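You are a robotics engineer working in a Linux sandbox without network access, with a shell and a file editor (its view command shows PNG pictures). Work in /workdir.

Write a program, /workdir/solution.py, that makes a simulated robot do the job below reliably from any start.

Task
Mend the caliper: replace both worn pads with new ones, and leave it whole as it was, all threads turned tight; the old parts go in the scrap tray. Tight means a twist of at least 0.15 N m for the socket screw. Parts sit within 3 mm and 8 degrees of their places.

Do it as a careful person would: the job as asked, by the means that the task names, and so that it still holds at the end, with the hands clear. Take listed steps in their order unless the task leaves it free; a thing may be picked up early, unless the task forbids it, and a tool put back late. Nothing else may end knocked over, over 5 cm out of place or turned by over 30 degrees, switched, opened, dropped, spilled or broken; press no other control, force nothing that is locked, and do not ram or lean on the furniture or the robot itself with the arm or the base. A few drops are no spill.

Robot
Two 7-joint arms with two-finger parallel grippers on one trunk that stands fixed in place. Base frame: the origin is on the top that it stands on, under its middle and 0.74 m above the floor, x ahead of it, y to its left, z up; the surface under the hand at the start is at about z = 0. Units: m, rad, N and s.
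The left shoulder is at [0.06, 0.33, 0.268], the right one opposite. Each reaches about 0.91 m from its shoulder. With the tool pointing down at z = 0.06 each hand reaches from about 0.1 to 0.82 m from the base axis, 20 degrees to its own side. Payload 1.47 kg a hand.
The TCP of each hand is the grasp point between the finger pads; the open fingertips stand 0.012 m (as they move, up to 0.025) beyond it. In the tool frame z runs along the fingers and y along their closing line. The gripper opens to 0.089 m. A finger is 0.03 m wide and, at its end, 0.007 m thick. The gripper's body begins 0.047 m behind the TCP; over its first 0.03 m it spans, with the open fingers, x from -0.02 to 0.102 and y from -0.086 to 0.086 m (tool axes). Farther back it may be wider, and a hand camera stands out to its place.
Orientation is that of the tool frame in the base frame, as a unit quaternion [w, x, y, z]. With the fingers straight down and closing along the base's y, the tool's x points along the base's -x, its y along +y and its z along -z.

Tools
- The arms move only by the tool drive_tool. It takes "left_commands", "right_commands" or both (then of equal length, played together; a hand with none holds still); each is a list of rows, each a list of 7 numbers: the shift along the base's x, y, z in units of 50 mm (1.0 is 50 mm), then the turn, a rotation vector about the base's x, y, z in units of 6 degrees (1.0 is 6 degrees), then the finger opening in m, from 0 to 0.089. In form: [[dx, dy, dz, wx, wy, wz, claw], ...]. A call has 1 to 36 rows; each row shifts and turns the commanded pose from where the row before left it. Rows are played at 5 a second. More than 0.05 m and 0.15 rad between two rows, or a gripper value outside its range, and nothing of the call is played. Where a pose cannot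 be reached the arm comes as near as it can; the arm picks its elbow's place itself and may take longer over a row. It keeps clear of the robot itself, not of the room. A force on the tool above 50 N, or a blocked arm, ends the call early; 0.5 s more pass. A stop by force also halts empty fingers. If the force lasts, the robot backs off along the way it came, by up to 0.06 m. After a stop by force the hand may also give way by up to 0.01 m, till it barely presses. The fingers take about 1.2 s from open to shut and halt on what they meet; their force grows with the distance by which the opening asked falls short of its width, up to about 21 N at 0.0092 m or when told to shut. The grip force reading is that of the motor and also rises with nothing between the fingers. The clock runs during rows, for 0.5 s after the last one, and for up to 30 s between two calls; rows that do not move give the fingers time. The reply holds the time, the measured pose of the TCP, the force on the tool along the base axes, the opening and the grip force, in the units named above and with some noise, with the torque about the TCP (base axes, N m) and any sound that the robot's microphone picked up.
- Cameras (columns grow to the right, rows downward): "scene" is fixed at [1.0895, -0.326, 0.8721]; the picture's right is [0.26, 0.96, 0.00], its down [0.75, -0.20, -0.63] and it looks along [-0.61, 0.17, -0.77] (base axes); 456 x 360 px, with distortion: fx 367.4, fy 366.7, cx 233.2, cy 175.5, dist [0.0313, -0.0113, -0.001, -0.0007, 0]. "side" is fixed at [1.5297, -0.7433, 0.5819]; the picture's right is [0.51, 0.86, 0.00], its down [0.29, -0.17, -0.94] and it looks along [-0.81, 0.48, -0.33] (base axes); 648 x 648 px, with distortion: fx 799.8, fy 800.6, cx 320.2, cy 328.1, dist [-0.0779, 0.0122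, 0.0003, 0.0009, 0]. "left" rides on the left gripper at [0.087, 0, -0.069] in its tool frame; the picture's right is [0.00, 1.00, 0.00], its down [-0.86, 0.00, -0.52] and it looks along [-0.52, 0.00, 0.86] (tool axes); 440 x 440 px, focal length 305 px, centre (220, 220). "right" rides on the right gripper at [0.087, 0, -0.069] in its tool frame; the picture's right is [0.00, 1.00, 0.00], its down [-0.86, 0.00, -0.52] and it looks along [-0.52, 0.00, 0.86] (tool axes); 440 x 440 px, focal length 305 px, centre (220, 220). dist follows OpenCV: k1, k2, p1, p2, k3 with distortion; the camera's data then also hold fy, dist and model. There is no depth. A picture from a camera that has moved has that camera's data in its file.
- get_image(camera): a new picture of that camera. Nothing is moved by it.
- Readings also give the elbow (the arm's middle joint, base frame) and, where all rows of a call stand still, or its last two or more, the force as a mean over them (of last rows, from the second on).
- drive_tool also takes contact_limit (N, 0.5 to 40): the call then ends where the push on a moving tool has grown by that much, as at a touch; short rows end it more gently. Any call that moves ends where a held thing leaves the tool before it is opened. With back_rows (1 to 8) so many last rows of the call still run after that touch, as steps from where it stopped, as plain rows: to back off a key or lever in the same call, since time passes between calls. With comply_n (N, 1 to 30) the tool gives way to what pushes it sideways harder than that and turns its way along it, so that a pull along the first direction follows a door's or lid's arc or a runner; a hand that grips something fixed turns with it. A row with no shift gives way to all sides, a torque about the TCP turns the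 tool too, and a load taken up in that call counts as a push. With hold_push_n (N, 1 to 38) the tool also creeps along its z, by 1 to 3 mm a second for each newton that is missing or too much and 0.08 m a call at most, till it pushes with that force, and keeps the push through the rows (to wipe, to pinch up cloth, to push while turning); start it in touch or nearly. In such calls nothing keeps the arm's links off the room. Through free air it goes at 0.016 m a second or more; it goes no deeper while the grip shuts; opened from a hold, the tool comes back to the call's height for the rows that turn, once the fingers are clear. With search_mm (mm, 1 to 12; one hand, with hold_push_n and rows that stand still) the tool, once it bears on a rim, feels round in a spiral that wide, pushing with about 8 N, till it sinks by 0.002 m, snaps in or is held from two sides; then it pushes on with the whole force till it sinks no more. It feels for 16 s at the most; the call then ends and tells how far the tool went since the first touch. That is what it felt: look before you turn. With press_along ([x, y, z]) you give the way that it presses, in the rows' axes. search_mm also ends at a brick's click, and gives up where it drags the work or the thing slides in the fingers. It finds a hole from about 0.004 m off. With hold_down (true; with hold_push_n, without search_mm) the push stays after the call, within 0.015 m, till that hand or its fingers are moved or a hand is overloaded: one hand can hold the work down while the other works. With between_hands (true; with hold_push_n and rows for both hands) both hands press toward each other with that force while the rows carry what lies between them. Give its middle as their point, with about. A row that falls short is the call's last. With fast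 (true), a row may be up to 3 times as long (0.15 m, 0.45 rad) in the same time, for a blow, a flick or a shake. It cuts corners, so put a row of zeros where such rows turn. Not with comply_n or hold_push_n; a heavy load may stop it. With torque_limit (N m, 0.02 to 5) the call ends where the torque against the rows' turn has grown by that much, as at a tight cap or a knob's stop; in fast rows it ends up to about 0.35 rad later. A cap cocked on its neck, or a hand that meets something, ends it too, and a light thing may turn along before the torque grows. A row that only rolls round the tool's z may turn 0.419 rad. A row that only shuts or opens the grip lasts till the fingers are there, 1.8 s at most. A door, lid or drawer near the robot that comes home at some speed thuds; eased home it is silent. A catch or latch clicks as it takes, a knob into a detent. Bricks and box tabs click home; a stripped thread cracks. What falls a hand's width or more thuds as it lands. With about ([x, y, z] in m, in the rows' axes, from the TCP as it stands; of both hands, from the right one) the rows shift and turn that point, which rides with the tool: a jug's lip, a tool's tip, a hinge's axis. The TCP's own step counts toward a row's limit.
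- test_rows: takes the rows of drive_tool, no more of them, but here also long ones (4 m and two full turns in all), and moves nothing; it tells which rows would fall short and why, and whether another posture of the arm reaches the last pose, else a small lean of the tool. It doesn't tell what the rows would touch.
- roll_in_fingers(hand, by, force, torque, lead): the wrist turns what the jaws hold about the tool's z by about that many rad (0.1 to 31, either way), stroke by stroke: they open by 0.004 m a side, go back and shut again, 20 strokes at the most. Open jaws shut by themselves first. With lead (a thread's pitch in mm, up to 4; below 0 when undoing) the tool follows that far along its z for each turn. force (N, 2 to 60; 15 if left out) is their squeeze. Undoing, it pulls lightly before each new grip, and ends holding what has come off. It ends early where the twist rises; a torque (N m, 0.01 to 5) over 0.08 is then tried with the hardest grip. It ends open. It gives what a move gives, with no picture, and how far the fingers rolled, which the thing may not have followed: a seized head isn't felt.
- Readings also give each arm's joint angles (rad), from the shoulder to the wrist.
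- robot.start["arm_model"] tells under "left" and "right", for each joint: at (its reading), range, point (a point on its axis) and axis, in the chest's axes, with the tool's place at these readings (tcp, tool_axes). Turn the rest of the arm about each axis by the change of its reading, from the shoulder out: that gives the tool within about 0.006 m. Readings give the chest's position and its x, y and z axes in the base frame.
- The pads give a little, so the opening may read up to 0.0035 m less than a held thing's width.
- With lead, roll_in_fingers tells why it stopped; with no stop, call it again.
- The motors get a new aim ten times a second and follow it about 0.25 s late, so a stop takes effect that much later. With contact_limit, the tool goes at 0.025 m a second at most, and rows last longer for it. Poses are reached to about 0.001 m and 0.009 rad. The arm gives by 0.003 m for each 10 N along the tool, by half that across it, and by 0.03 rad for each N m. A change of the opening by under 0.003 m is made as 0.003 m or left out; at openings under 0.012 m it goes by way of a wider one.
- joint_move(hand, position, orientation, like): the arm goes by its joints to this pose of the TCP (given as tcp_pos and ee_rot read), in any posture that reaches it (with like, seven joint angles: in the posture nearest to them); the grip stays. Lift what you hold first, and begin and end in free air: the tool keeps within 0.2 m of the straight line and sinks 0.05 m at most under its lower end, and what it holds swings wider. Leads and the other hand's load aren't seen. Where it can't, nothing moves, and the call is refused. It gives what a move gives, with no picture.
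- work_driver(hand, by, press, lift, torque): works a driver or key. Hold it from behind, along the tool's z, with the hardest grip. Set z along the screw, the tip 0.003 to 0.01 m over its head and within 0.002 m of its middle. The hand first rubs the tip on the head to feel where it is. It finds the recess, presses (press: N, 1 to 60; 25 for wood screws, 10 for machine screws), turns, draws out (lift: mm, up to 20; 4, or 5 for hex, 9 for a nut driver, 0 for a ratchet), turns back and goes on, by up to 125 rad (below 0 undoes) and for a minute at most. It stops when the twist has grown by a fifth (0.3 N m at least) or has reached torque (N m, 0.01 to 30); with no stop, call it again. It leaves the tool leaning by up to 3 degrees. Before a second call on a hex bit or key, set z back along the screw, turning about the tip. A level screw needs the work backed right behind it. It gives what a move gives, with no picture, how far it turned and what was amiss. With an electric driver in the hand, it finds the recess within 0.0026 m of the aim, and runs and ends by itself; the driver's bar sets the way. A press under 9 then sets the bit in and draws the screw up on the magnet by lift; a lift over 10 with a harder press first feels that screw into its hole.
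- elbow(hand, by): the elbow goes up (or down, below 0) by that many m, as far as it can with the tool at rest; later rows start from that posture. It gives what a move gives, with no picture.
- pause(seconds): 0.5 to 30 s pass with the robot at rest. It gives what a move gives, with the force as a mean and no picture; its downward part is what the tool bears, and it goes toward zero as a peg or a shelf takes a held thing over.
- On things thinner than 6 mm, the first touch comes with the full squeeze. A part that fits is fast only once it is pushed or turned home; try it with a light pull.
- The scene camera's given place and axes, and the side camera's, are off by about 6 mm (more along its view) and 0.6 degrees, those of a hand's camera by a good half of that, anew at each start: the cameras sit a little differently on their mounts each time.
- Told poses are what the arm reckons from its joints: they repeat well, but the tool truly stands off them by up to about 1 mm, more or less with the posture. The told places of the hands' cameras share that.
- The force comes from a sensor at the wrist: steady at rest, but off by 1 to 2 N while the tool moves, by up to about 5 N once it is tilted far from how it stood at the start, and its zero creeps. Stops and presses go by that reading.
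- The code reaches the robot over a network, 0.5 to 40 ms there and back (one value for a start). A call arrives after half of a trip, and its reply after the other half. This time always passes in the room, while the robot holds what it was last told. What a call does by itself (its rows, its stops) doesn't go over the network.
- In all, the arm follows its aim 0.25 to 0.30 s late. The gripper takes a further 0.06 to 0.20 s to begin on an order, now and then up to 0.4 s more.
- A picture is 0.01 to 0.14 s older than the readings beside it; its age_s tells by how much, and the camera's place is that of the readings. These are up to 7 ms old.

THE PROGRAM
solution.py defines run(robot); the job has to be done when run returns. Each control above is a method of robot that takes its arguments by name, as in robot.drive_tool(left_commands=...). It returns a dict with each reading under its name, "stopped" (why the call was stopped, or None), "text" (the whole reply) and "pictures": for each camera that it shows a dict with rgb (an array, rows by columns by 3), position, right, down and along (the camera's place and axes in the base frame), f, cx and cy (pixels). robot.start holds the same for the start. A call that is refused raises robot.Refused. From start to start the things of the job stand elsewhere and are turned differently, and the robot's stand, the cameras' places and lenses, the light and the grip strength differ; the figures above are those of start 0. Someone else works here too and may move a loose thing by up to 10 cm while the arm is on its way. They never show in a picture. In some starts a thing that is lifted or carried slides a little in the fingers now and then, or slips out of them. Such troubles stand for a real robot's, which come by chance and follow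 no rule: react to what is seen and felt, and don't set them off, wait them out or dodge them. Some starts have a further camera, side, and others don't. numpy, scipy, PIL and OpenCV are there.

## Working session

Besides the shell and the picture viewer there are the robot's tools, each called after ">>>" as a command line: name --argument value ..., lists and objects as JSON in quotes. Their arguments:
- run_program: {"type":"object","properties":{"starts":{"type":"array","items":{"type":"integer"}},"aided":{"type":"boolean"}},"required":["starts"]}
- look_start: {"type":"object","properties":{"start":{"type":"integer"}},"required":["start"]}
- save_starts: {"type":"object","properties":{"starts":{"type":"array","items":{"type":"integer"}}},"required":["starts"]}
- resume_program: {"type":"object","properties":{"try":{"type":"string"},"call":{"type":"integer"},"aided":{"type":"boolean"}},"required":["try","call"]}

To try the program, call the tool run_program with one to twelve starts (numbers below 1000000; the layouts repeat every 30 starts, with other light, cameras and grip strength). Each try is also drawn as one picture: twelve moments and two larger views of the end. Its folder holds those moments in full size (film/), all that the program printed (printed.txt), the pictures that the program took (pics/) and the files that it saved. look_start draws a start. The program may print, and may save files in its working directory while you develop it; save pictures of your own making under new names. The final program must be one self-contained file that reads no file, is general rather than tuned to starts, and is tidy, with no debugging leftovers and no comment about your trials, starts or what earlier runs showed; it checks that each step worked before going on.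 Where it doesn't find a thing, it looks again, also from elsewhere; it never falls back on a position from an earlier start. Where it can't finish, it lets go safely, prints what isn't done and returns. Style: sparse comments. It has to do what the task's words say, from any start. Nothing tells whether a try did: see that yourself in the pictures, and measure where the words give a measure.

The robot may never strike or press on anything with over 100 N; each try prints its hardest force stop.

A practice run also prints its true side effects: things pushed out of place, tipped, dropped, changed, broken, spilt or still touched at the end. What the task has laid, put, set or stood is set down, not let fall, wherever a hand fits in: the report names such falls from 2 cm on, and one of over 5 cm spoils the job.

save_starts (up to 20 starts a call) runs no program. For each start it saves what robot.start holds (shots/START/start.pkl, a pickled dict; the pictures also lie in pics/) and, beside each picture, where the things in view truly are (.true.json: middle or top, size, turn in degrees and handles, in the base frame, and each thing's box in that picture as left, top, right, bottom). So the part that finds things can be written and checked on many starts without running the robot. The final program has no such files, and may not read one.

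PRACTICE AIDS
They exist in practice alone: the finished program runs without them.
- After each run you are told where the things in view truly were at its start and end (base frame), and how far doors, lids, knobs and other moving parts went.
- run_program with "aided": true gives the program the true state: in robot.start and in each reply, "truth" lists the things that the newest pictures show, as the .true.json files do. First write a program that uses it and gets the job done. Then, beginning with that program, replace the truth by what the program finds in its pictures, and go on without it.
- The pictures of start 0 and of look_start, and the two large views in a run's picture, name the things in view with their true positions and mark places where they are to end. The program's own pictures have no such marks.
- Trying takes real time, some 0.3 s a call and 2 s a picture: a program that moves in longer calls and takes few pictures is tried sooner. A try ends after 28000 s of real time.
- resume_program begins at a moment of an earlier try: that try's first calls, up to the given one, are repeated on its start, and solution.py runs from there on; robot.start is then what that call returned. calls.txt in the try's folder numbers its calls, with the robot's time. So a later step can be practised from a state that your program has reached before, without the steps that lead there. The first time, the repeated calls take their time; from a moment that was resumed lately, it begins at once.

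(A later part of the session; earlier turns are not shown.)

```bash
cd /workdir && cat src/30_vision.py src/40_arm.py
```

```text
# ---------------------------------------------------------------- pictures

def camera_pose(picture):
    u, _, vt = np.linalg.svd(np.c_[picture['right'], picture['down'], picture['along']])
    return pose(picture['position'], u @ vt)


class View:
    """One picture with its camera's pose and the boxes of the hand that may hide things in it."""

    def __init__(self, picture, mount=np.eye(4), blinds=()):
        self.rgb = np.asarray(picture['rgb'])[..., :3]
        self.told = camera_pose(picture)
        self.camera = self.told @ mount
        self.focal = float(picture['f']), float(picture.get('fy', picture['f']))
        self.centre = float(picture['cx']) - 0.5, float(picture['cy']) - 0.5
        self.dist = [float(k) for k in picture.get('dist', (0, 0))[:2]]
        self.size = np.array(self.rgb.shape[1::-1])
        self.blinds = list(blinds)
        self.tone = cv2.GaussianBlur(np.sqrt(self.rgb.astype(np.float32) / 255 + 0.02), (0, 0), 0.7)

    def pixels(self, x, y, z):
        """Columns and rows of points given in the camera's frame."""
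        z = np.maximum(z, 1e-3)
        x, y = np.clip(x / z, -1.5, 1.5), np.clip(y / z, -1.5, 1.5)
        if any(self.dist):
            r2 = x * x + y * y
            bulge = 1 + r2 * (self.dist[0] + self.dist[1] * r2)
            x, y = x * bulge, y * bulge
        return x * self.focal[0] + self.centre[0], y * self.focal[1] + self.centre[1]

    def project(self, points, camera=None):
        return np.transpose(self.pixels(*at(inv(self.camera if camera is None else camera), points).T))

    def inside(self, uv, rim=3):
        return ((uv > rim) & (uv < self.size - 1 - rim)).all(-1)

    def read(self, maps, layers, points, shifts):
        """For each shift of the points, the values of their layers there and which of them are in the picture."""
        to_camera, (width, height) = inv(self.camera), self.size.tolist()
        u, v = self.pixels(*(np.float32(at(to_camera, points).T[:, None])
                             + np.float32(to_camera[:3, :3] @ shifts.T)[..., None]))
        inside = (u > 1) & (u < width - 2) & (v > 1) & (v < height - 2)
        cells = ((v + 0.5).astype(np.int32) + np.int32(layers * height)) * width + (u + 0.5).astype(np.int32)
        return maps.take(cells, mode='clip'), inside

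    @cached_property
    def tint_maps(self):
        """For each tint, how well each pixel suits it, from 0 to 255."""
        rgb = cv2.GaussianBlur(self.rgb.astype(np.float32), (0, 0), 0.8) + 2
        plain = (rgb.max(2) < 1.35 * rgb.min(2)) & (rgb.mean(2) > 60)
        rgb = rgb / np.median(rgb[plain] if plain.any() else rgb.reshape(-1, 3), axis=0)
        hue, *rest = cv2.split(cv2.cvtColor(rgb.astype(np.float32), cv2.COLOR_RGB2HSV))
        planes = [(hue + 60) % 360 - 60] + rest
        return np.array([np.uint8(255 * np.prod([np.clip(np.minimum(plane - lo, hi - plane) / blur + 0.5, 0, 1)
                                                 for plane, (lo, hi), blur in zip(planes, bounds, (6, 0.1, 0.15))], 0))
                         for bounds in TINTS.values()])

    @cached_property
    def edge_maps(self):
        """For eight directions, the distance in eighths of a pixel to an edge that runs across it."""
        gx, gy = (cv2.Sobel(self.tone, -1, *d, scale=1 / 8) for d in ((1, 0), (0, 1)))
        xx, xy, yy = (gx * gx).sum(2), (gx * gy).sum(2), (gy * gy).sum(2)
        strength, angle = np.sqrt(xx + yy), 0.5 * np.arctan2(2 * xy, xx - yy)
        v, u = np.indices(strength.shape, np.float32)
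        sides = [cv2.remap(strength, u + s * np.cos(angle), v + s * np.sin(angle), cv2.INTER_LINEAR) for s in (-1, 1)]
        crest = (strength >= np.maximum(*sides)) & (strength > 0.014)
        edges = [crest & (np.abs(np.cos(angle - k * np.pi / 8)) > np.cos(0.3)) for k in range(8)]
        return np.array([np.uint8(np.minimum(cv2.distanceTransform(np.uint8(~edge), cv2.DIST_L2, 3), 31) * 8 + 0.5)
                         for edge in edges])

    def edges_of(self, shape, T, others):
        """The shape's edge points that show, with their pixels and the normals there."""
        points = at(T, shape.edges[:, :3])
        shows = ~hidden(self.camera[:3, 3], points, placed(T, shape.boxes) + others + self.blinds)
        uv = self.project(points[shows])
        along = self.project(points[shows] + shape.edges[shows, 3:] @ T[:3, :3].T * MM) - uv
        normals = along[:, ::-1] * [-1, 1] / (norm(along, axis=1, keepdims=True) + 1e-9)
        return points[shows], uv, normals

    def edge_offsets(self, uv, normals, radius):
        """How far along each normal the likeliest edge lies, and a weight for it."""
        steps = np.arange(-radius - 1, radius + 1.01, 0.25)
        probe = (uv[:, None] + normals[:, None] * steps[:, None]).astype(np.float32)
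        tone = cv2.remap(self.tone, probe[..., 0], probe[..., 1], cv2.INTER_CUBIC)
        rise, steps = norm(tone[:, 4:] - tone[:, :-4], axis=2), steps[3:-3]
        before, mid, after = rise[:, :-2], rise[:, 1:-1], rise[:, 2:]
        merit = (mid >= before) * (mid > after) * np.minimum(mid, 0.12) * np.exp(-0.85 * (steps / radius) ** 2)
        best = np.arange(len(uv)), merit.argmax(1)
        fine = 0.125 * (before - after)[best] / np.minimum((before - 2 * mid + after)[best], -1e-9)
        found = (merit[best] > 0) & (mid[best] > 0.015) & self.inside(uv)
        return steps[best[1]] + np.clip(fine, -0.25, 0.25), found * np.minimum(mid[best] / 0.06, 1)


def grid(a, b, span, step):
    """Shifts on a square lattice in the plane of the directions a and b."""
    ticks = np.arange(-round(span / step), round(span / step) + 1) * step
    return (ticks[:, None, None] * a + ticks[:, None] * b).reshape(-1, 3)


def thinned(count, most):
    return np.linspace(0, count - 1, min(count, most)).astype(int)


def scan(shape, poses, shifts, views, others=(), blur=2 * MM):
    """The best of the poses, each tried with each shift, by edges and colours; with its score from 0 to 1."""
    best, middle = (-1, poses[0]), poses[0][:3, 3]
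    views = [view for view in views if view.inside(view.project(middle), -250)]
    for T in poses:
        total, count = np.zeros((2, 2, len(shifts)))
        for view in views:
            points, _, normals = view.edges_of(shape, T, list(others))
            layers = np.round(np.arctan2(normals[:, 1], normals[:, 0]) / (np.pi / 8)).astype(int) % 8
            reach = np.clip(blur * view.focal[0] / norm(middle - view.camera[:3, 3]), 1, 8)
            clues = [(view.edge_maps, layers, points, np.exp(-0.5 * (np.arange(256) / 8 / reach) ** 2))]
            if len(shape.dots):
                dots = at(T, shape.dots)
                shows = ~hidden(view.camera[:3, 3], dots, placed(T, shape.boxes) + list(others) + view.blinds)
                clues.append((view.tint_maps, shape.tints[shows], dots[shows], np.arange(256) / 255))
            for k, (maps, layers, points, worth) in enumerate(clues):
                some = thinned(len(points), 120)
                values, inside = view.read(maps, layers[some], points[some], shifts)
                total[k] += (np.float32(worth).take(values) * inside).sum(1)
                count[k] += inside.sum(1)
        scores = (total / (count + 12))[:2 if len(shape.dots) else 1].mean(0)
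        if scores.max() > best[0]:
            best = scores.max(), pose(T[:3, 3] + shifts[scores.argmax()], T[:3, :3])
    return best


def refine(shape, T, views, spread, others=(), axes=None, radii=(4, 3, 2.5, 2, 1.5, 1.5)):
    """Fits the edges. The pose may move by about spread (3 shifts, 3 turns) in the frame axes.

    Gives the pose and the share of the edge points that lie on an edge."""
    axes = T if axes is None else axes
    start, twist, share = T, np.zeros(6), 0.0
    for radius in radii:
        A, b, hits = [np.diag(1 / np.asarray(spread))], [-twist / spread], []
        for view in views:
            points, uv, normals = view.edges_of(shape, T, list(others))
            if not view.inside(uv).any():
                continue
            offsets, weights = view.edge_offsets(uv, normals, radius)
            hits += list(((np.abs(offsets) < 0.9) & (weights > 0.3))[view.inside(uv)])
            ways = [np.tile(w, (len(uv), 1)) for w in axes[:3, :3].T]
            ways += [np.cross(w, points - axes[:3, 3]) for w in ways]
            slopes = np.array([((view.project(points + w * 1e-5) - uv) * normals).sum(1) / 1e-5 for w in ways]).T
            weights = np.sqrt(weights / (1 + (offsets / (0.35 * radius)) ** 2)) / 0.7
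            A.append(slopes * weights[:, None])
            b.append(offsets * weights)
        twist = twist + np.linalg.lstsq(np.vstack(A), np.concatenate(b), rcond=None)[0]
        T = axes @ nudged(np.eye(4), twist) @ inv(axes) @ start
        share = sum(hits) / (len(hits) + 5)
    return T, share


def spread_of(x, y, z, rx, ry, rz):
    """A spread from mm and degrees."""
    return np.r_[np.array([x, y, z]) * MM, rad([rx, ry, rz])]


STANDING = spread_of(5, 5, 0.4, 0.15, 0.15, 4)


def yawed(T, angles):
    return [nudged(T, np.r_[0, 0, 0, 0, 0, a]) for a in rad(angles)]


def search(shape, poses, views, span, others=()):
    """Finds a thing that stands on the bench within span of one of the poses."""
    _, T = scan(shape, poses, grid(X, Y, span, 6 * MM), views, others, 4 * MM)
    return scan(shape, yawed(T, np.arange(-8, 9, 2)), grid(X, Y, 7.5 * MM, 1.5 * MM), views, others, 1.2 * MM)


def likely_spots(views, tint, height, width, count):
    """The places on the bench where most of a colour shows at that height."""
    x, y = np.meshgrid(np.arange(-0.1, 1.05, 0.01), np.arange(-0.95, 0.95, 0.01))
    total, seen = np.zeros(x.shape), np.full(x.shape, 0.5)
    for view in views:
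        values, inside = view.read(view.tint_maps, TINT[tint], np.c_[x.flat, y.flat, 0 * x.ravel()], Z[None] * height)
        total, seen = total + (values * inside).reshape(x.shape), seen + inside.reshape(x.shape)
    heat, spots = cv2.GaussianBlur(total / seen, (0, 0), width / 0.03), []
    for _ in range(count):
        k = heat.argmax()
        spots.append((x.flat[k], y.flat[k]))
        heat[np.hypot(x - x.flat[k], y - y.flat[k]) < max(0.6 * width, 0.05)] = -1
    return spots


def mount_from(shape, T, views):
    """The hand camera's true pose against its told one, and the pose of the shape, from several views."""
    points = shape.edges[::4, :3]
    targets = []
    for view in views:
        _, own = search(shape, yawed(T, (-10, 0, 10)), [view], 24 * MM)
        own, share = refine(shape, own, [view], spread_of(4, 4, 6, 1, 1, 2), axes=own @ pose(Z * 0.1),
                            radii=(5, 4, 3, 3, 2, 2, 1.5, 1.5))
        if share > 0.5:
            targets.append((view, view.project(at(own, points))))
    if len(targets) < 3:
        return None
    spread = np.r_[spread_of(4, 4, 5, 0.6, 0.6, 0.6), spread_of(30, 30, 0.3, 0.05, 0.05, 20)]

    def misses(x):
        mount, stand = nudged(np.eye(4), (x * spread)[:6]), nudged(T, (x * spread)[6:])
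        return np.concatenate([x] + [0.2 * (view.project(at(stand, points), view.told @ mount) - uv).ravel()
                                     for view, uv in targets])

    x = least_squares(misses, np.zeros(12), loss='soft_l1').x
    if np.sqrt(np.mean(misses(x)[12:] ** 2)) / 0.2 > 1.2:
        return None
    return nudged(np.eye(4), (x * spread)[:6]), nudged(T, (x * spread)[6:])

# ---------------------------------------------------------------- the arm

class Trouble(Exception):
    """A step did not work."""


OPEN = 0.089
ROBOT = [box(-55, 55, -55, 55, 0, 150), box(-70, 25, -25, 25, 150, 500), box(-140, 0, -25, 25, 500, 1000),
         box(-10, 130, 260, 400, 0, 330), box(-10, 130, -400, -260, 0, 330)]


def tip_at(opening):
    """How far the fingertips stand beyond the TCP."""
    return np.interp(opening, (0.025, 0.04, 0.06, 0.075, 0.089), (0.0253, 0.0243, 0.0214, 0.0177, 0.0125))


def hand_balls(opening):
    """Balls that fill the fingers, the gripper's body and the camera, in the tool frame."""
    side, tip = opening / 2 / MM, tip_at(opening) / MM
    finger = [(x, side + 3.3, tip - up, 3.2) for x in (-11.7, -6, 0, 6, 11.7) for up in (3.2, 8, 13)]
    finger += [(x, side + 6, tip - up, 6) for x in (-9, 0, 9) for up in (21, 29, 37)]
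    finger += [(x, side + y, tip - up, r) for x in (-6, 6) for y, up, r in ((10, 46, 10), (17, 54, 10), (24, 62, 11))]
    finger += [(0, side / 2 + 32, -60, 20), (0, 25, -85, 32)]
    body = [(0, 0, -125, 52), (0, 0, -175, 47), (83, 0, -82, 30), (60, 0, -110, 28)]
    return np.array(finger + [(x, -y, z, r) for x, y, z, r in finger] + body) * MM


def finger_boxes(opening):
    side, tip = opening / 2 / MM, tip_at(opening) / MM
    blocks = twinned('y', (-17, 17, side - 1.5, side + 9, tip - 45, tip + 1.5),
                     (-17, 17, side, side + 14, tip - 45, tip - 13), (-18, 18, side - 6, side + 40, -80, tip - 37))
    return [box(*b) for b in blocks]


def balls_at(T, balls):
    return np.c_[at(T, balls[:, :3]), balls[:, 3]]


class Arm:
    """One arm: its readings, its kinematics and its moves."""

    def __init__(self, robot, side):
        self.robot, self.side = robot, side
        model = robot.start['arm_model'][side]
        chest = pose(robot.start['chest position'], np.transpose(robot.start['chest axes']))
        self.zero, self.limits = np.array(model['at']), np.array(model['range'])
        self.points, self.axes = at(chest, model['point']), np.array(model['axis']) @ chest[:3, :3].T
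        self.axes /= norm(self.axes, axis=1, keepdims=True)
        self.shoulder = self.points[1]
        self.mount = np.eye(4)
        self.note(robot.start)
        self.home, self.aim, self.claw = self.pose, self.pose, OPEN

    def note(self, reply):
        def reading(name):
            return np.array(reply[f'{self.side}_{name}'], float)

        self.pose = pose(reading('tcp_pos'), Rotation.from_quat(np.roll(reading('ee_rot'), -1)).as_matrix())
        self.joints, self.opening = reading('joint angles'), float(reading('opening'))
        self.force = reading('mean force' if f'{self.side}_mean force' in reply else 'wrist_force')
        self.moment = reading('moment')
        self.stopped = reply['stopped']
        return reply

    def chain(self, joints):
        """The tool's pose and each joint's point and axis at these angles."""
        T, points, axes = np.eye(4), [], []
        for point, axis, angle in zip(self.points, self.axes, joints - self.zero):
            points.append(T[:3, :3] @ point + T[:3, 3])
            axes.append(T[:3, :3] @ axis)
            R = turn(axis * angle)
            T = T @ pose(point - R @ point, R)
        return T @ self.home, np.array(points), np.array(axes)

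    def posture(self, T, seed=None, roll=2.7):
        """Joint angles for the pose T with the elbow up and room to every limit, or None."""
        wrist = at(T, -0.247 * Z) - self.shoulder
        if norm(wrist) > 0.73:
            return None
        if seed is None:
            heading = np.arctan2(wrist[1], wrist[0]) * self.axes[0, 2]
            for bend in (0.8, -0.9):
                seed = np.array([heading, 2 * norm(wrist) - 0.8, 0, 3.4 - 2.8 * norm(wrist), 0, bend, 0])
                own, _, axes = self.chain(seed)
                seed[6] = yaw_of(inv(own) @ T) * (axes[6] @ own[:3, 2])
                joints = self.posture(T, seed, roll)
                if joints is not None:
                    break
            return joints
        joints = np.array(seed, float)
        for _ in range(30):
            own, points, axes = self.chain(joints)
            miss = gap_between(own, T) * [1, 1, 1, 0.3, 0.3, 0.3]
            J = np.vstack([np.cross(axes, own[:3, 3] - points).T, 0.3 * axes.T, 0.01 * np.eye(7)[2]])
            step = np.linalg.solve(J.T @ J + 1e-5 * np.eye(7), J.T @ np.r_[miss, -0.01 * joints[2]])
            joints += step / max(1, norm(step) / 0.5)
            if norm(step) < 0.005:
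                break
        joints[6] = wrap(joints[6])
        lo, hi = self.limits.T + [[0.06], [-0.06]]
        good = norm(miss) < 0.002 and (joints > lo).all() and (joints < hi).all()
        return joints if good and abs(joints[6]) < roll and joints[3] > 0.7 else None

    def link_balls(self, joints):
        tool, points, axes = self.chain(joints)
        wrist, flange = points[4], at(tool, -0.247 * Z)
        root = wrist - axes[4] * (axes[4] @ (wrist - points[3]))
        bracket = self.shoulder - np.sign(self.shoulder[1]) * axes[1] * 0.085
        out = (points[2] - self.shoulder) * 0.42
        way = [bracket, bracket + out, self.shoulder + out, points[2], points[3], root, wrist, flange]
        radii = (0.05, 0.05, 0.051, 0.078, 0.07, 0.058, 0.066)
        return tool, np.array([np.r_[a + (b - a) * k / 4, r] for a, b, r in zip(way, way[1:], radii) for k in range(5)])

    def jump(self, T, joints):
        """Goes by the joints to the pose T in the given posture."""
        middle = (self.joints + joints) / 2
        if norm(self.chain(middle)[0][:3, 3] - (self.pose + T)[:3, 3] / 2) > 0.17:
            self.jump(self.chain(middle)[0], middle)
            if self.stopped:
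                return
        quaternion = np.roll(Rotation.from_matrix(T[:3, :3]).as_quat(), 1)
        try:
            self.note(self.robot.joint_move(hand=self.side, position=T[:3, 3].tolist(),
                                            orientation=quaternion.tolist(), like=list(map(float, joints))))
            self.aim = self.pose if self.stopped else T
        except self.robot.Refused:
            way = [self.aim] + [self.chain(between)[0] for between in np.linspace(self.joints, joints, 12)[1:-1]] + [T]
            self.play([step for A, B in zip(way, way[1:]) for step in self.leg(A, B)])

    def play(self, steps, **options):
        """Plays steps, each a pose and an opening. True if nothing stopped them."""
        for first in range(0, len(steps), 36):
            rows = []
            for T, claw in steps[first:first + 36]:
                rows.append((gap_between(self.aim, T) / np.repeat([0.05, rad(6)], 3)).tolist() + [float(claw)])
                self.aim, self.claw = T, claw
            self.note(self.robot.drive_tool(**{f'{self.side}_commands': rows}, **options))
            if self.stopped:
                self.aim = self.pose
                return False
        return True

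    def leg(self, A, B, step=0.035, claw=None):
        """Steps on the straight way from A to B."""
        gap = gap_between(A, B)
        count = int(np.ceil(max(norm(gap[:3]) / step, norm(gap[3:]) / 0.14, 1e-6) - 1e-9))
        return [(nudged(A, gap * k / count), self.claw if claw is None else claw) for k in range(1, count + 1)]

    def roll(self, A, angle, step=0.4):
        """Steps that turn A about the upright through its TCP."""
        count = int(np.ceil(abs(angle) / step))
        return [(nudged(A, np.r_[0, 0, 0, 0, 0, angle * k / count]), self.claw) for k in range(1, count + 1)]

    def move(self, T, step=0.035, claw=None, **options):
        return self.play(self.leg(self.aim, T, step, claw), **options)

    def grip(self, claw):
        return self.play([(self.aim, claw)] * 2)

    def rest(self):
        return self.play([(self.aim, self.claw)] * 3)

    def settle(self, T, point, within=0.35 * MM):
        """Trims the aim until a point that rides with the tool is where T puts it. Gives the trim."""
        for _ in range(4):
            miss = at(T, point) - at(self.pose, point)
            if norm(miss[:2]) < within or norm(miss) > 0.006:
                break
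            self.play([(nudged(self.aim, np.r_[miss, 0, 0, 0]), self.claw)] * 2)
        return self.aim[:3, 3] - T[:3, 3]

    def view(self):
        picture = self.robot.get_image(camera=self.side)['pictures'][self.side]
        return View(picture, self.mount, placed(self.pose, finger_boxes(self.opening)))
```

```bash
cd /workdir && cat src/50_bench.py
```

```text
# ---------------------------------------------------------------- finding things and getting about

class Thing:
    def __init__(self, name, shape, T, base=None):
        self.name, self.shape, self.pose, self.base = name, shape, T, base

    def root(self):
        return self.base.root() if self.base else self


def filled(shape, part, seats):
    for T in seats:
        shape = shape.joined(part, T)
    return shape


# how each thing looks at the start: shape, then the tint, height and width of its boldest patch, and its symmetry
FIRST_LOOKS = {
    'caliper': (CALIPER.joined(filled(BAR, SCREW, SCREWS_IN_BAR), BAR_SEAT), 'red', 0.08, 0.16, 180),
    'leaflet': (LEAFLET, 'red', 0.1, 0.3, 360),
    'tray': (TRAY, 'orange', 0.01, 0.17, 90),
    'holder': (HOLDER.joined(KEY, KEY_IN_HOLDER), 'yellow', 0.092, 0.05, 360),
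    'rack': (filled(RACK, NEW_PAD, PADS_IN_RACK), 'blue', 0.05, 0.09, 360),
}
CAMERA_IN_TOOL = pose((0.087, 0, -0.069), turn(Y * -0.545) @ turn(Z * np.pi / 2))


def raised(T, height):
    return pose(Z * height) @ T


class Bench:
    """What is known of the things on the bench, and the ways to look at them and to move among them."""

    def __init__(self, robot):
        self.robot = robot
        self.arms = [Arm(robot, side) for side in ('left', 'right')]
        self.things = {}
        self.held, self.hold, self.grasp = None, None, None

    def add(self, name, shape, T, base=None):
        self.things[name] = Thing(name, shape, base.pose @ T if base else T, base)
        return self.things[name]

    def shift(self, thing, T):
        """Gives a thing a new pose; what sits in it goes along."""
        for other in self.things.values():
            if other.base is thing:
                self.shift(other, T @ inv(thing.pose) @ other.pose)
        thing.pose = T

    def boxes(self, *skip):
        """The boxes of all things but those to skip, the held one where the hand has it."""
        if self.held:
            self.held.pose = self.arm.pose @ self.hold
        return [b for t in self.things.values() if t not in skip for b in placed(t.pose, t.shape.boxes)]

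    def obstacles(self):
        leaflet = self.things.get('leaflet')
        wide = placed(leaflet.pose, leaflet.shape.boxes) if leaflet else [box(215, 1100, -900, 900, 0, 270)]
        return self.boxes(self.held, leaflet) + grown(wide, 0.008) + [box(-500, 1500, -1200, 1200, -100, 0)]

    def room(self, postures, opening, loaded=False):
        """The least gap between the arm, in any of the postures, and what stands around it."""
        hand = hand_balls(opening)
        if loaded and self.held:
            load = at(self.hold, self.held.shape.edges[::3, :3])
            hand = np.vstack([hand, np.c_[load, np.full(len(load), 0.004)]])
        tools, links = zip(*map(self.arm.link_balls, postures))
        hands, links = np.vstack([balls_at(T, hand) for T in tools]), np.vstack(links)
        return min(clearance(np.vstack([hands, links]), self.obstacles() + ROBOT[:3]), clearance(hands, ROBOT[3:]))

    def stations(self, T, joints):
        """Poses over T, each with its posture, from which a swing may start or at which it may end."""
        found = [(0, T, joints)]
        inward = (self.arm.shoulder - T[:3, 3]) * [1, 1, 0]
        for rise in (0.04, 0.08, 0.13, 0.2):
            for pull in (0, 0.4, 0.8):
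                A = pose(Z * rise + inward / norm(inward) * rise * pull) @ T
                posture = self.arm.posture(A, joints, 3.0)
                if posture is not None:
                    found.append((rise, A, posture))
                    break
        return found

    def route(self, T, opening):
        """A way to T: the pose to rise to, then the pose and posture to swing to. None if there is no clear one."""
        arm = self.arm
        goal = arm.posture(T, roll=2.9)
        if goal is None:
            return None
        if np.abs(goal - arm.joints).max() < 0.3 and self.room(np.linspace(arm.joints, goal, 4)[1:], opening, True) > 0:
            return arm.aim, None, None
        best = np.clip(self.room([arm.joints, goal], opening, True), -0.015, 0) - 0.002, None
        ends = itertools.product(self.stations(arm.aim, arm.joints), self.stations(T, goal))
        for (_, A, first), (_, B, last) in sorted(ends, key=lambda pair: pair[0][0] + pair[1][0]):
            swing = np.linspace(first, last, 24)
            heights = [arm.chain(joints)[0][2, 3] for joints in swing]
            if min(heights) > min(A[2, 3], B[2, 3]) - 0.04:
                room = self.room(np.vstack([swing, (arm.joints + first) / 2, (last + goal) / 2]), opening, True)
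                if room > best[0] + 0.001:
                    best = room, (A, B, last)
                if room > 0.012:
                    break
        return best[1]

    def travel(self, T, claw=None, route=None):
        """Takes the hand to T through free air: straight if that is near, else up, across by the joints and down."""
        arm = self.arm
        route = route or self.route(T, max(arm.opening, claw or 0))
        if route is None:
            raise Trouble('there is no clear way for the arm')
        A, B, last = route
        if A is not arm.aim:
            arm.move(A)
            self.check_move()
        if B is not None:
            arm.jump(B, last)
            self.check_move()
        if B is not T or claw not in (None, arm.claw):
            arm.move(T, claw=claw)
            self.check_move()
        if norm(arm.pose[:3, 3] - T[:3, 3]) > 0.008:
            raise Trouble('the arm fell short of its place')

    def check_hold(self):
        if self.held and self.arm.opening < self.grasp.width - 0.0045:
            raise Trouble(f'the {self.held.name} has slipped out of the fingers')

    def check_move(self):
        self.check_hold()
        if self.arm.stopped:
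            raise Trouble(f'the arm was stopped: {self.arm.stopped}')

    def look(self, target, distance, avoid=()):
        """A picture of a point from that distance, from a bearing unlike those of the views to avoid."""
        choices = []
        for yaw, tilt in itertools.product(rad(np.arange(0, 360, 30)), rad((0, 15, 30, -15))):
            T = flat(0, 0, yaw) @ DOWN @ spin(Y * tilt)
            camera = T @ CAMERA_IN_TOOL
            T = pose(target - at(camera, np.array([0, -0.12, 1]) * distance)) @ T
            joints = self.arm.posture(T)
            if joints is not None:
                alike = sum(max(camera[:3, 0] @ view.camera[:3, 0], 0) for view in avoid)
                choices.append((0.3 * np.abs(joints - self.arm.joints).max() + abs(tilt - 0.3) + 2 * alike, T, joints))
        for _, T, joints in sorted(choices, key=lambda choice: choice[0]):
            route = self.room([joints], self.arm.opening, True) > 0.015 and self.route(T, self.arm.opening)
            if route:
                self.travel(T, route=route)
                return self.arm.view()
        return None

    def fixed_views(self):
        names = [name for name in self.robot.start['pictures'] if name not in ('left', 'right')]
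        return [View(self.robot.get_image(camera=name)['pictures'][name]) for name in names]

    def first_search(self, name, views):
        """The best score and pose of a thing anywhere on the bench."""
        shape, tint, height, width, period = FIRST_LOOKS[name]
        step = max(0.009, width / 18)
        found = [(0, None)]
        for x, y in likely_spots(views, tint, height, width, 5):
            if 'caliper' in self.things and norm(self.things['caliper'].pose[:2, 3] - (x, y)) > 0.7:
                continue
            _, T = scan(shape, yawed(flat(x, y, 0), np.arange(0, period, 12)),
                        grid(X, Y, max(0.045, width * 0.45), step), views, blur=step)
            found.append(scan(shape, yawed(T, np.arange(-9, 10, 3)), grid(X, Y, 0.016, 0.004), views, blur=0.006))
        return max(found, key=lambda pair: pair[0])

    def survey(self):
        """Finds the caliper, picks the arm for it, parks the other one and finds the other things."""
        views = [View(picture) for picture in self.robot.start['pictures'].values()]
        for arm in self.arms:
            arm.move(raised(arm.aim, max(0.42 - arm.aim[2, 3], 0)))
        score, T = self.first_search('caliper', views)
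        if score < 0.55:
            for self.arm in self.arms:
                views += filter(None, [self.look(np.array([0.45, self.arm.shoulder[1] * 0.8, 0]), 0.55)])
                self.park()
            views += self.fixed_views()
            score, T = self.first_search('caliper', views)
        if score < 0.4:
            raise Trouble('the caliper is not to be seen')
        caliper = self.add('caliper', CALIPER, T)
        self.arm, worker = sorted(self.arms, key=lambda arm: -norm(arm.shoulder - T[:3, 3]))
        self.park()
        self.arm = worker
        close = []
        wanted = ['leaflet', 'tray', 'holder', 'rack']
        for x, y in ((0, 0), (0.27, 0), (-0.27, 0), (0, 0.27), (0, -0.27), (0.3, 0.25), (-0.3, -0.25)):
            close += filter(None, [self.look(at(caliper.pose, (x, y, 0)), 0.55, close)])
            if not (x or y):
                views += self.fixed_views()
            for name in list(wanted):
                score, T = self.first_search(name, close)
                if score < 0.7:
                    score, T = max((score, T), self.first_search(name, views + close), key=lambda pair: pair[0])
                if score > 0.58:
                    self.add(name, FIRST_LOOKS[name][0], T)
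                    wanted.remove(name)
            if not wanted:
                return close
        raise Trouble(f'not to be seen: {", ".join(wanted)}')

    def park(self):
        side = np.sign(self.arm.shoulder[1])
        T = flat(0.2, side * 0.64, np.pi + side * 1.15, 0.45) @ DOWN
        if norm(self.arm.pose[:3, 3] - T[:3, 3]) > 0.2:
            self.arm.jump(T, self.arm.posture(T))
            self.check_move()

    def calibrate(self):
        """Finds how the hand camera sits on its mount, from views of the caliper all round."""
        caliper, arm = self.things['caliper'], self.arm
        heading = np.arctan2(*(caliper.pose[:3, 3] - arm.shoulder)[1::-1])
        for height in (0.24, 0.22):
            way = 1 if arm.joints[6] * arm.axes[6, 2] > 0 else -1
            poses = [pose(caliper.pose[:3, 3]) @ flat(0, 0, heading) @ flat(0, y, np.pi + way * angle, height) @ DOWN
                     for y, angle in ((-0.04, 2.1), (0.04, 0.7), (-0.04, -0.7), (0.04, -2.1))]
            self.travel(poses[0])
            views = [arm.view()]
            for T in poses[1:]:
                steps = arm.roll(arm.aim, gap_between(arm.aim, T)[5])
                arm.play(steps + arm.leg(steps[-1][0], T) + [(T, arm.claw)])
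                self.check_move()
                views.append(arm.view())
            result = mount_from(FIRST_LOOKS['caliper'][0], caliper.pose, views)
            if result:
                arm.mount, caliper.pose = result
                return views
        raise Trouble('the hand camera could not be gauged')
```

```bash
cd /workdir && cat src/60_handling.py
```

```text
# ---------------------------------------------------------------- picking and placing

Grip = namedtuple('Grip', 'tool width claw cost')
HOVER, NEAR = 0.09, 0.032
IN_PLACE = spread_of(1.5, 1.5, 0.4, 0.1, 0.1, 0.7)
FUMBLES = np.array([(0, 0, 0), (0, 0, 0), (1, 0, 0), (-1, 0, 0), (0, 1, 0), (0, -1, 0),
                    (1, 1, 0), (-1, -1, 0), (1, -1, 0), (-1, 1, 0)]) * 1.2 * MM


def grips(height, closing, width, depth, leans, cost=0.0):
    """Grips round a point on a part's z, closing along its 'x' or 'y', leaning about the closing line."""
    found = []
    for flip, lean in itertools.product((0, np.pi), sorted({s * rad(a) for a in leans for s in (-1, 1)})):
        tip = (depth - 4 * abs(np.sin(lean))) * MM
        tool = (flat(0, 0, flip + (closing == 'x') * np.pi / 2, height * MM) @ DOWN @ spin(Y * lean)
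                @ pose((0.0108 * np.sin(lean), 0, tip - tip_at(width * MM))))
        found.append(Grip(tool, width * MM, (width + 9) * MM, cost + abs(lean)))
    return found


PAD_GRIPS = grips(61, 'x', 30, 6.5, (0, 10, 20, 30, 45)) + grips(62, 'y', 5, 6.5, (0, 8, 15, 23, 32), 0.6)
GRIPS = {
    BAR: grips(13, 'x', 24, 8, (0, 10, 20)),
    SPRING: grips(11, 'x', 35, 7, (0, 10, 20, 45)) + grips(12, 'y', 10.5, 6.5, (0, 10), 0.6),
    WORN_PAD: PAD_GRIPS,
    NEW_PAD: PAD_GRIPS,
    KEY: grips(85, 'y', 18, 16, (0, 10, 20)),
}


def sight(shape, T, view, spread, others):
    """Fits a shape near the pose T. Gives the pose and the share of its edges that match."""
    _, T = scan(shape, yawed(T, np.degrees(spread[5]) * np.array([0, -1, -0.5, 0.5, 1])),
                grid(X, Y, 2 * spread[0], spread[0] / 3), [view], others, spread[0] / 3)
    return refine(shape, T, [view], spread, others, radii=(3, 2.5, 2, 1.5, 1.5))


class Handler(Bench):
    """Takes parts and sets them down, looking before each touch."""

    def locate(self, thing, view):
        """Finds a thing again in a fresh picture, and looks further if it has been moved. True if it had been."""
        before = thing.pose
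        if thing.name == 'caliper':
            T, share = sight(thing.shape, before, view, IN_PLACE, self.boxes(thing))
            if share > 0.4:
                self.shift(thing, T)
            return False
        carried = [t for t in self.things.values() if t.base is thing and t.shape is not WORN_PAD]
        shape, others = thing.shape, self.boxes(thing, *carried)
        for part in carried:
            shape = shape.joined(part.shape, inv(before) @ part.pose)
        ways = yawed(before, (0, 180) if thing.shape is RACK and carried else (0,))
        T, share = max((sight(shape, T, view, STANDING, others) for T in ways), key=lambda pair: pair[1])
        trace('locate', thing.name, share, gap_between(before, T))
        views = [view]
        while share < 0.55:
            turns = np.arange(-40, 41, 8) if len(views) < 3 else np.arange(0, 360, 8)
            _, T = search(shape, yawed(before, turns), views[-2:], 0.125, others)
            T, share = refine(shape, T, views[-1:], STANDING, others)
            trace('searched', thing.name, share, gap_between(before, T))
            if share < 0.55:
                self.arm.move(raised(self.arm.aim, max(0.2 - self.arm.aim[2, 3], 0)))
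                view = self.look(before[:3, 3], 0.33, views) if len(views) < 4 else None
                if view is None:
                    raise Trouble(f'the {thing.name} is not to be found')
                views.append(view)
        for twin in self.things.values():
            if twin is not thing and twin.shape is thing.shape and norm((twin.pose - T)[:3, 3]) < 0.01:
                twin.pose = before
        self.shift(thing, T)
        moved = gap_between(before, T)
        return len(views) > 1 or norm(moved[:3]) > 0.025 or norm(moved[3:]) > 0.2

    def reaches(self, T, grip):
        """How awkward it is to come down to the tool pose T with this grip; None if that can't be done."""
        low = self.arm.posture(T)
        high = None if low is None else self.arm.posture(raised(T, HOVER), low)
        if high is None:
            return None
        balls = hand_balls(grip.claw)
        hands = np.vstack([balls_at(raised(T, h), balls) for h in (0, 0.008, 0.02, 0.045, HOVER)])
        links = np.vstack([self.arm.link_balls(joints)[1] for joints in (low, high)])
        if min(clearance(np.vstack([hands, links]), self.obstacles() + ROBOT[:3]), clearance(hands, ROBOT[3:])) < 0:
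            return None
        both = np.array([low, high])
        strains = [0.95 - both[:, 3].min(), 2 * (both[:, 3].max() - 2.75), np.abs(both[:, 4]).max() - 1,
                   -0.6 - both[:, 5].min()]
        return 0.05 * low[6] ** 2 + np.maximum(strains, 0).sum()

    def plan(self, part, places, choice=None):
        """The best grip that suits the part where it is and at one of the places (cost, pose), with that place."""
        start, best = part.pose, (np.inf, None, None)
        starts = [(grip, self.reaches(start @ grip.tool, grip)) for grip in choice or GRIPS[part.shape]]
        pairs = [(grip.cost + effort + cost, grip, T) for grip, effort in starts if effort is not None
                 for cost, T in places]
        for cost, grip, T in sorted(pairs, key=lambda pair: pair[0]):
            if cost >= best[0]:
                break
            cost += max(np.arccos(-(T @ grip.tool)[2, 2]) - np.arccos(-grip.tool[2, 2]), 0) * 0.3
            if cost < best[0]:
                part.pose = T
                effort = self.reaches(T @ grip.tool, grip)
                if effort is not None and cost + effort < best[0]:
                    best = cost + effort, grip, T
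        part.pose = start
        return best[1:]

    def inspect(self, part, view):
        """Finds a part in a fresh picture. True if it is not where it was thought to be."""
        if part.base is None:
            return self.locate(part, view)
        if self.locate(part.root(), view):
            return True
        T, share = sight(part.shape, part.pose, view, spread_of(1.2, 1.2, 0.5, 1, 0.5, 1), self.boxes(part))
        trace('inspect', part.name, share, gap_between(part.pose, T))
        if share > 0.45:
            part.pose = T
        return False

    def take(self, part, places, choice=None):
        """Picks a part up with a grip that suits one of the places, and gives that place."""
        arm = self.arm
        for _ in range(5):
            grip, place = self.plan(part, places(), choice)
            if grip is None:
                raise Trouble(f'no grip suits the {part.name}')
            trace('take', part.name, grip.width, np.round(grip.tool[:3, 2], 2), place[:3, 3])
            self.travel(raised(part.pose @ grip.tool, HOVER), grip.claw)
            if self.inspect(part, arm.view()):
                continue
            arm.move(raised(part.pose @ grip.tool, NEAR))
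            if part.root().name != 'caliper' and self.inspect(part, arm.view()):
                arm.move(raised(arm.aim, max(part.pose[2, 3] + grip.tool[2, 3] + HOVER - arm.aim[2, 3], 0)))
                continue
            T = part.pose @ grip.tool
            if norm(gap_between(arm.aim, raised(T, NEAR)) / spread_of(1, 1, 1, 1, 1, 1)) > 1:
                arm.move(raised(T, NEAR))
            T = pose(arm.settle(raised(T, NEAR), Z * 0.02, 0.6 * MM)) @ T
            if arm.move(T, 0.004, contact_limit=7) and arm.grip(0) and -0.004 < arm.opening - grip.width < 0.002:
                self.lift(part, grip)
                return place
            trace('missed', arm.stopped, arm.opening)
            arm.grip(grip.claw)
            arm.move(raised(T, HOVER))
        raise Trouble(f'the {part.name} could not be gripped')

    def lift(self, part, grip):
        arm = self.arm
        seen = inv(arm.pose) @ part.pose
        slide = gap_between(inv(grip.tool), seen)
        self.held, self.hold, self.grasp = part, nudged(inv(grip.tool), slide * [1, 0, 1, 0, 1, 0]), grip
        part.base, top = None, raised(arm.aim, HOVER)
        trace('gripped', arm.opening, slide)
        if not arm.move(raised(arm.aim, 0.016), 0.004, contact_limit=16):
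            trace('lift stopped', arm.stopped)
            raise Trouble(f'the {part.name} does not come free')
        arm.move(top, 0.02)
        self.check_move()

    def gauge(self, view):
        """Looks whether the part has slid in the fingers, and if so how it lies now."""
        arm, part = self.arm, self.held
        T = arm.pose @ self.hold
        across = arm.pose[:3, 1]
        along = np.cross(across, Z) / norm(np.cross(across, Z))
        axes = pose(at(arm.pose, Z * 0.018), np.c_[along, across, np.cross(along, across)])
        fitted, share = refine(part.shape, T, [view], spread_of(0.4, 0.3, 1.5, 0.4, 1, 0.4), axes=axes)
        if share < 0.7:
            turns = [axes @ spin(Y * a) @ inv(axes) @ T for a in rad(np.arange(-14, 15, 2))]
            _, slid = scan(part.shape, turns, grid(along, Z, 0.0075, 0.75 * MM) - Z * 0.003, [view], blur=0.5 * MM)
            slid, better = refine(part.shape, slid, [view], spread_of(1.5, 0.5, 1.5, 0.7, 2, 0.7), axes=axes)
            trace('gauge wide', share, better, gap_between(T, slid))
            if better > share + 0.08:
                fitted, share = slid, better
        change = gap_between(inv(axes) @ T, inv(axes) @ fitted)
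        trace('gauge', part.name, share, change, arm.opening)
        if share > 0.4 and (np.abs(change) > spread_of(1.5, 1.5, 1.5, 1.5, 1.2, 1.5)).any():
            trace('SLID')
            self.hold = inv(arm.pose) @ fitted

    def lower(self, target, entry):
        """Brings the held part down to target by feel, from entry above it. Gives how far short it stopped."""
        arm = self.arm
        T = target @ inv(self.hold)
        arm.move(raised(T, entry))
        self.check_move()
        T = pose(arm.settle(raised(T, entry), self.hold[:3, 3], 0.45 * MM)) @ T
        marks = [(entry - 0.012, 0.0015), (0.006, 0.004), (-0.004, 0.001)] if entry > 0.025 else [(-0.004, 0.001)]
        steps, last = [], arm.aim
        for height, step in marks:
            steps += arm.leg(last, raised(T, height), step)
            last = raised(T, height)
        arm.play(steps, contact_limit=5)
        short = (arm.pose @ self.hold)[2, 3] - target[2, 3]
        trace('lowered', self.held.name, short, arm.stopped, arm.force, gap_between(target, arm.pose @ self.hold))
        return short

    def release(self, base):
        arm, part = self.arm, self.held
        part.pose, part.base, self.held = arm.pose @ self.hold, base, None
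        arm.grip(self.grasp.claw)
        arm.play(arm.leg(arm.aim, raised(arm.aim, 0.02), 0.01) + arm.leg(raised(arm.aim, 0.02), raised(arm.aim, HOVER)))
        self.check_move()

    def put(self, base, place, entry, slack=1.8 * MM):
        """Sets the held part down at a place in base's frame, or on the bench if there is no base."""
        arm, part = self.arm, self.held
        for attempt, offset in enumerate(FUMBLES):
            for _ in range(3):
                target = base.pose @ place if base else place
                self.travel(raised(target @ inv(self.hold), entry + 0.012))
                view = arm.view()
                self.gauge(view)
                if base is None or not self.locate(base, view):
                    break
            target = (base.pose @ place if base else place) @ pose(offset)
            if self.lower(target, entry) < slack:
                if part.shape is not KEY or attempt > 2 or not self.locate(base, arm.view()):
                    return self.release(base)
            arm.move(raised(arm.aim, max((target @ inv(self.hold) - arm.aim)[2, 3] + entry + 0.012, 0)), 0.01)
        raise Trouble(f'the {part.name} does not go into its place')
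```

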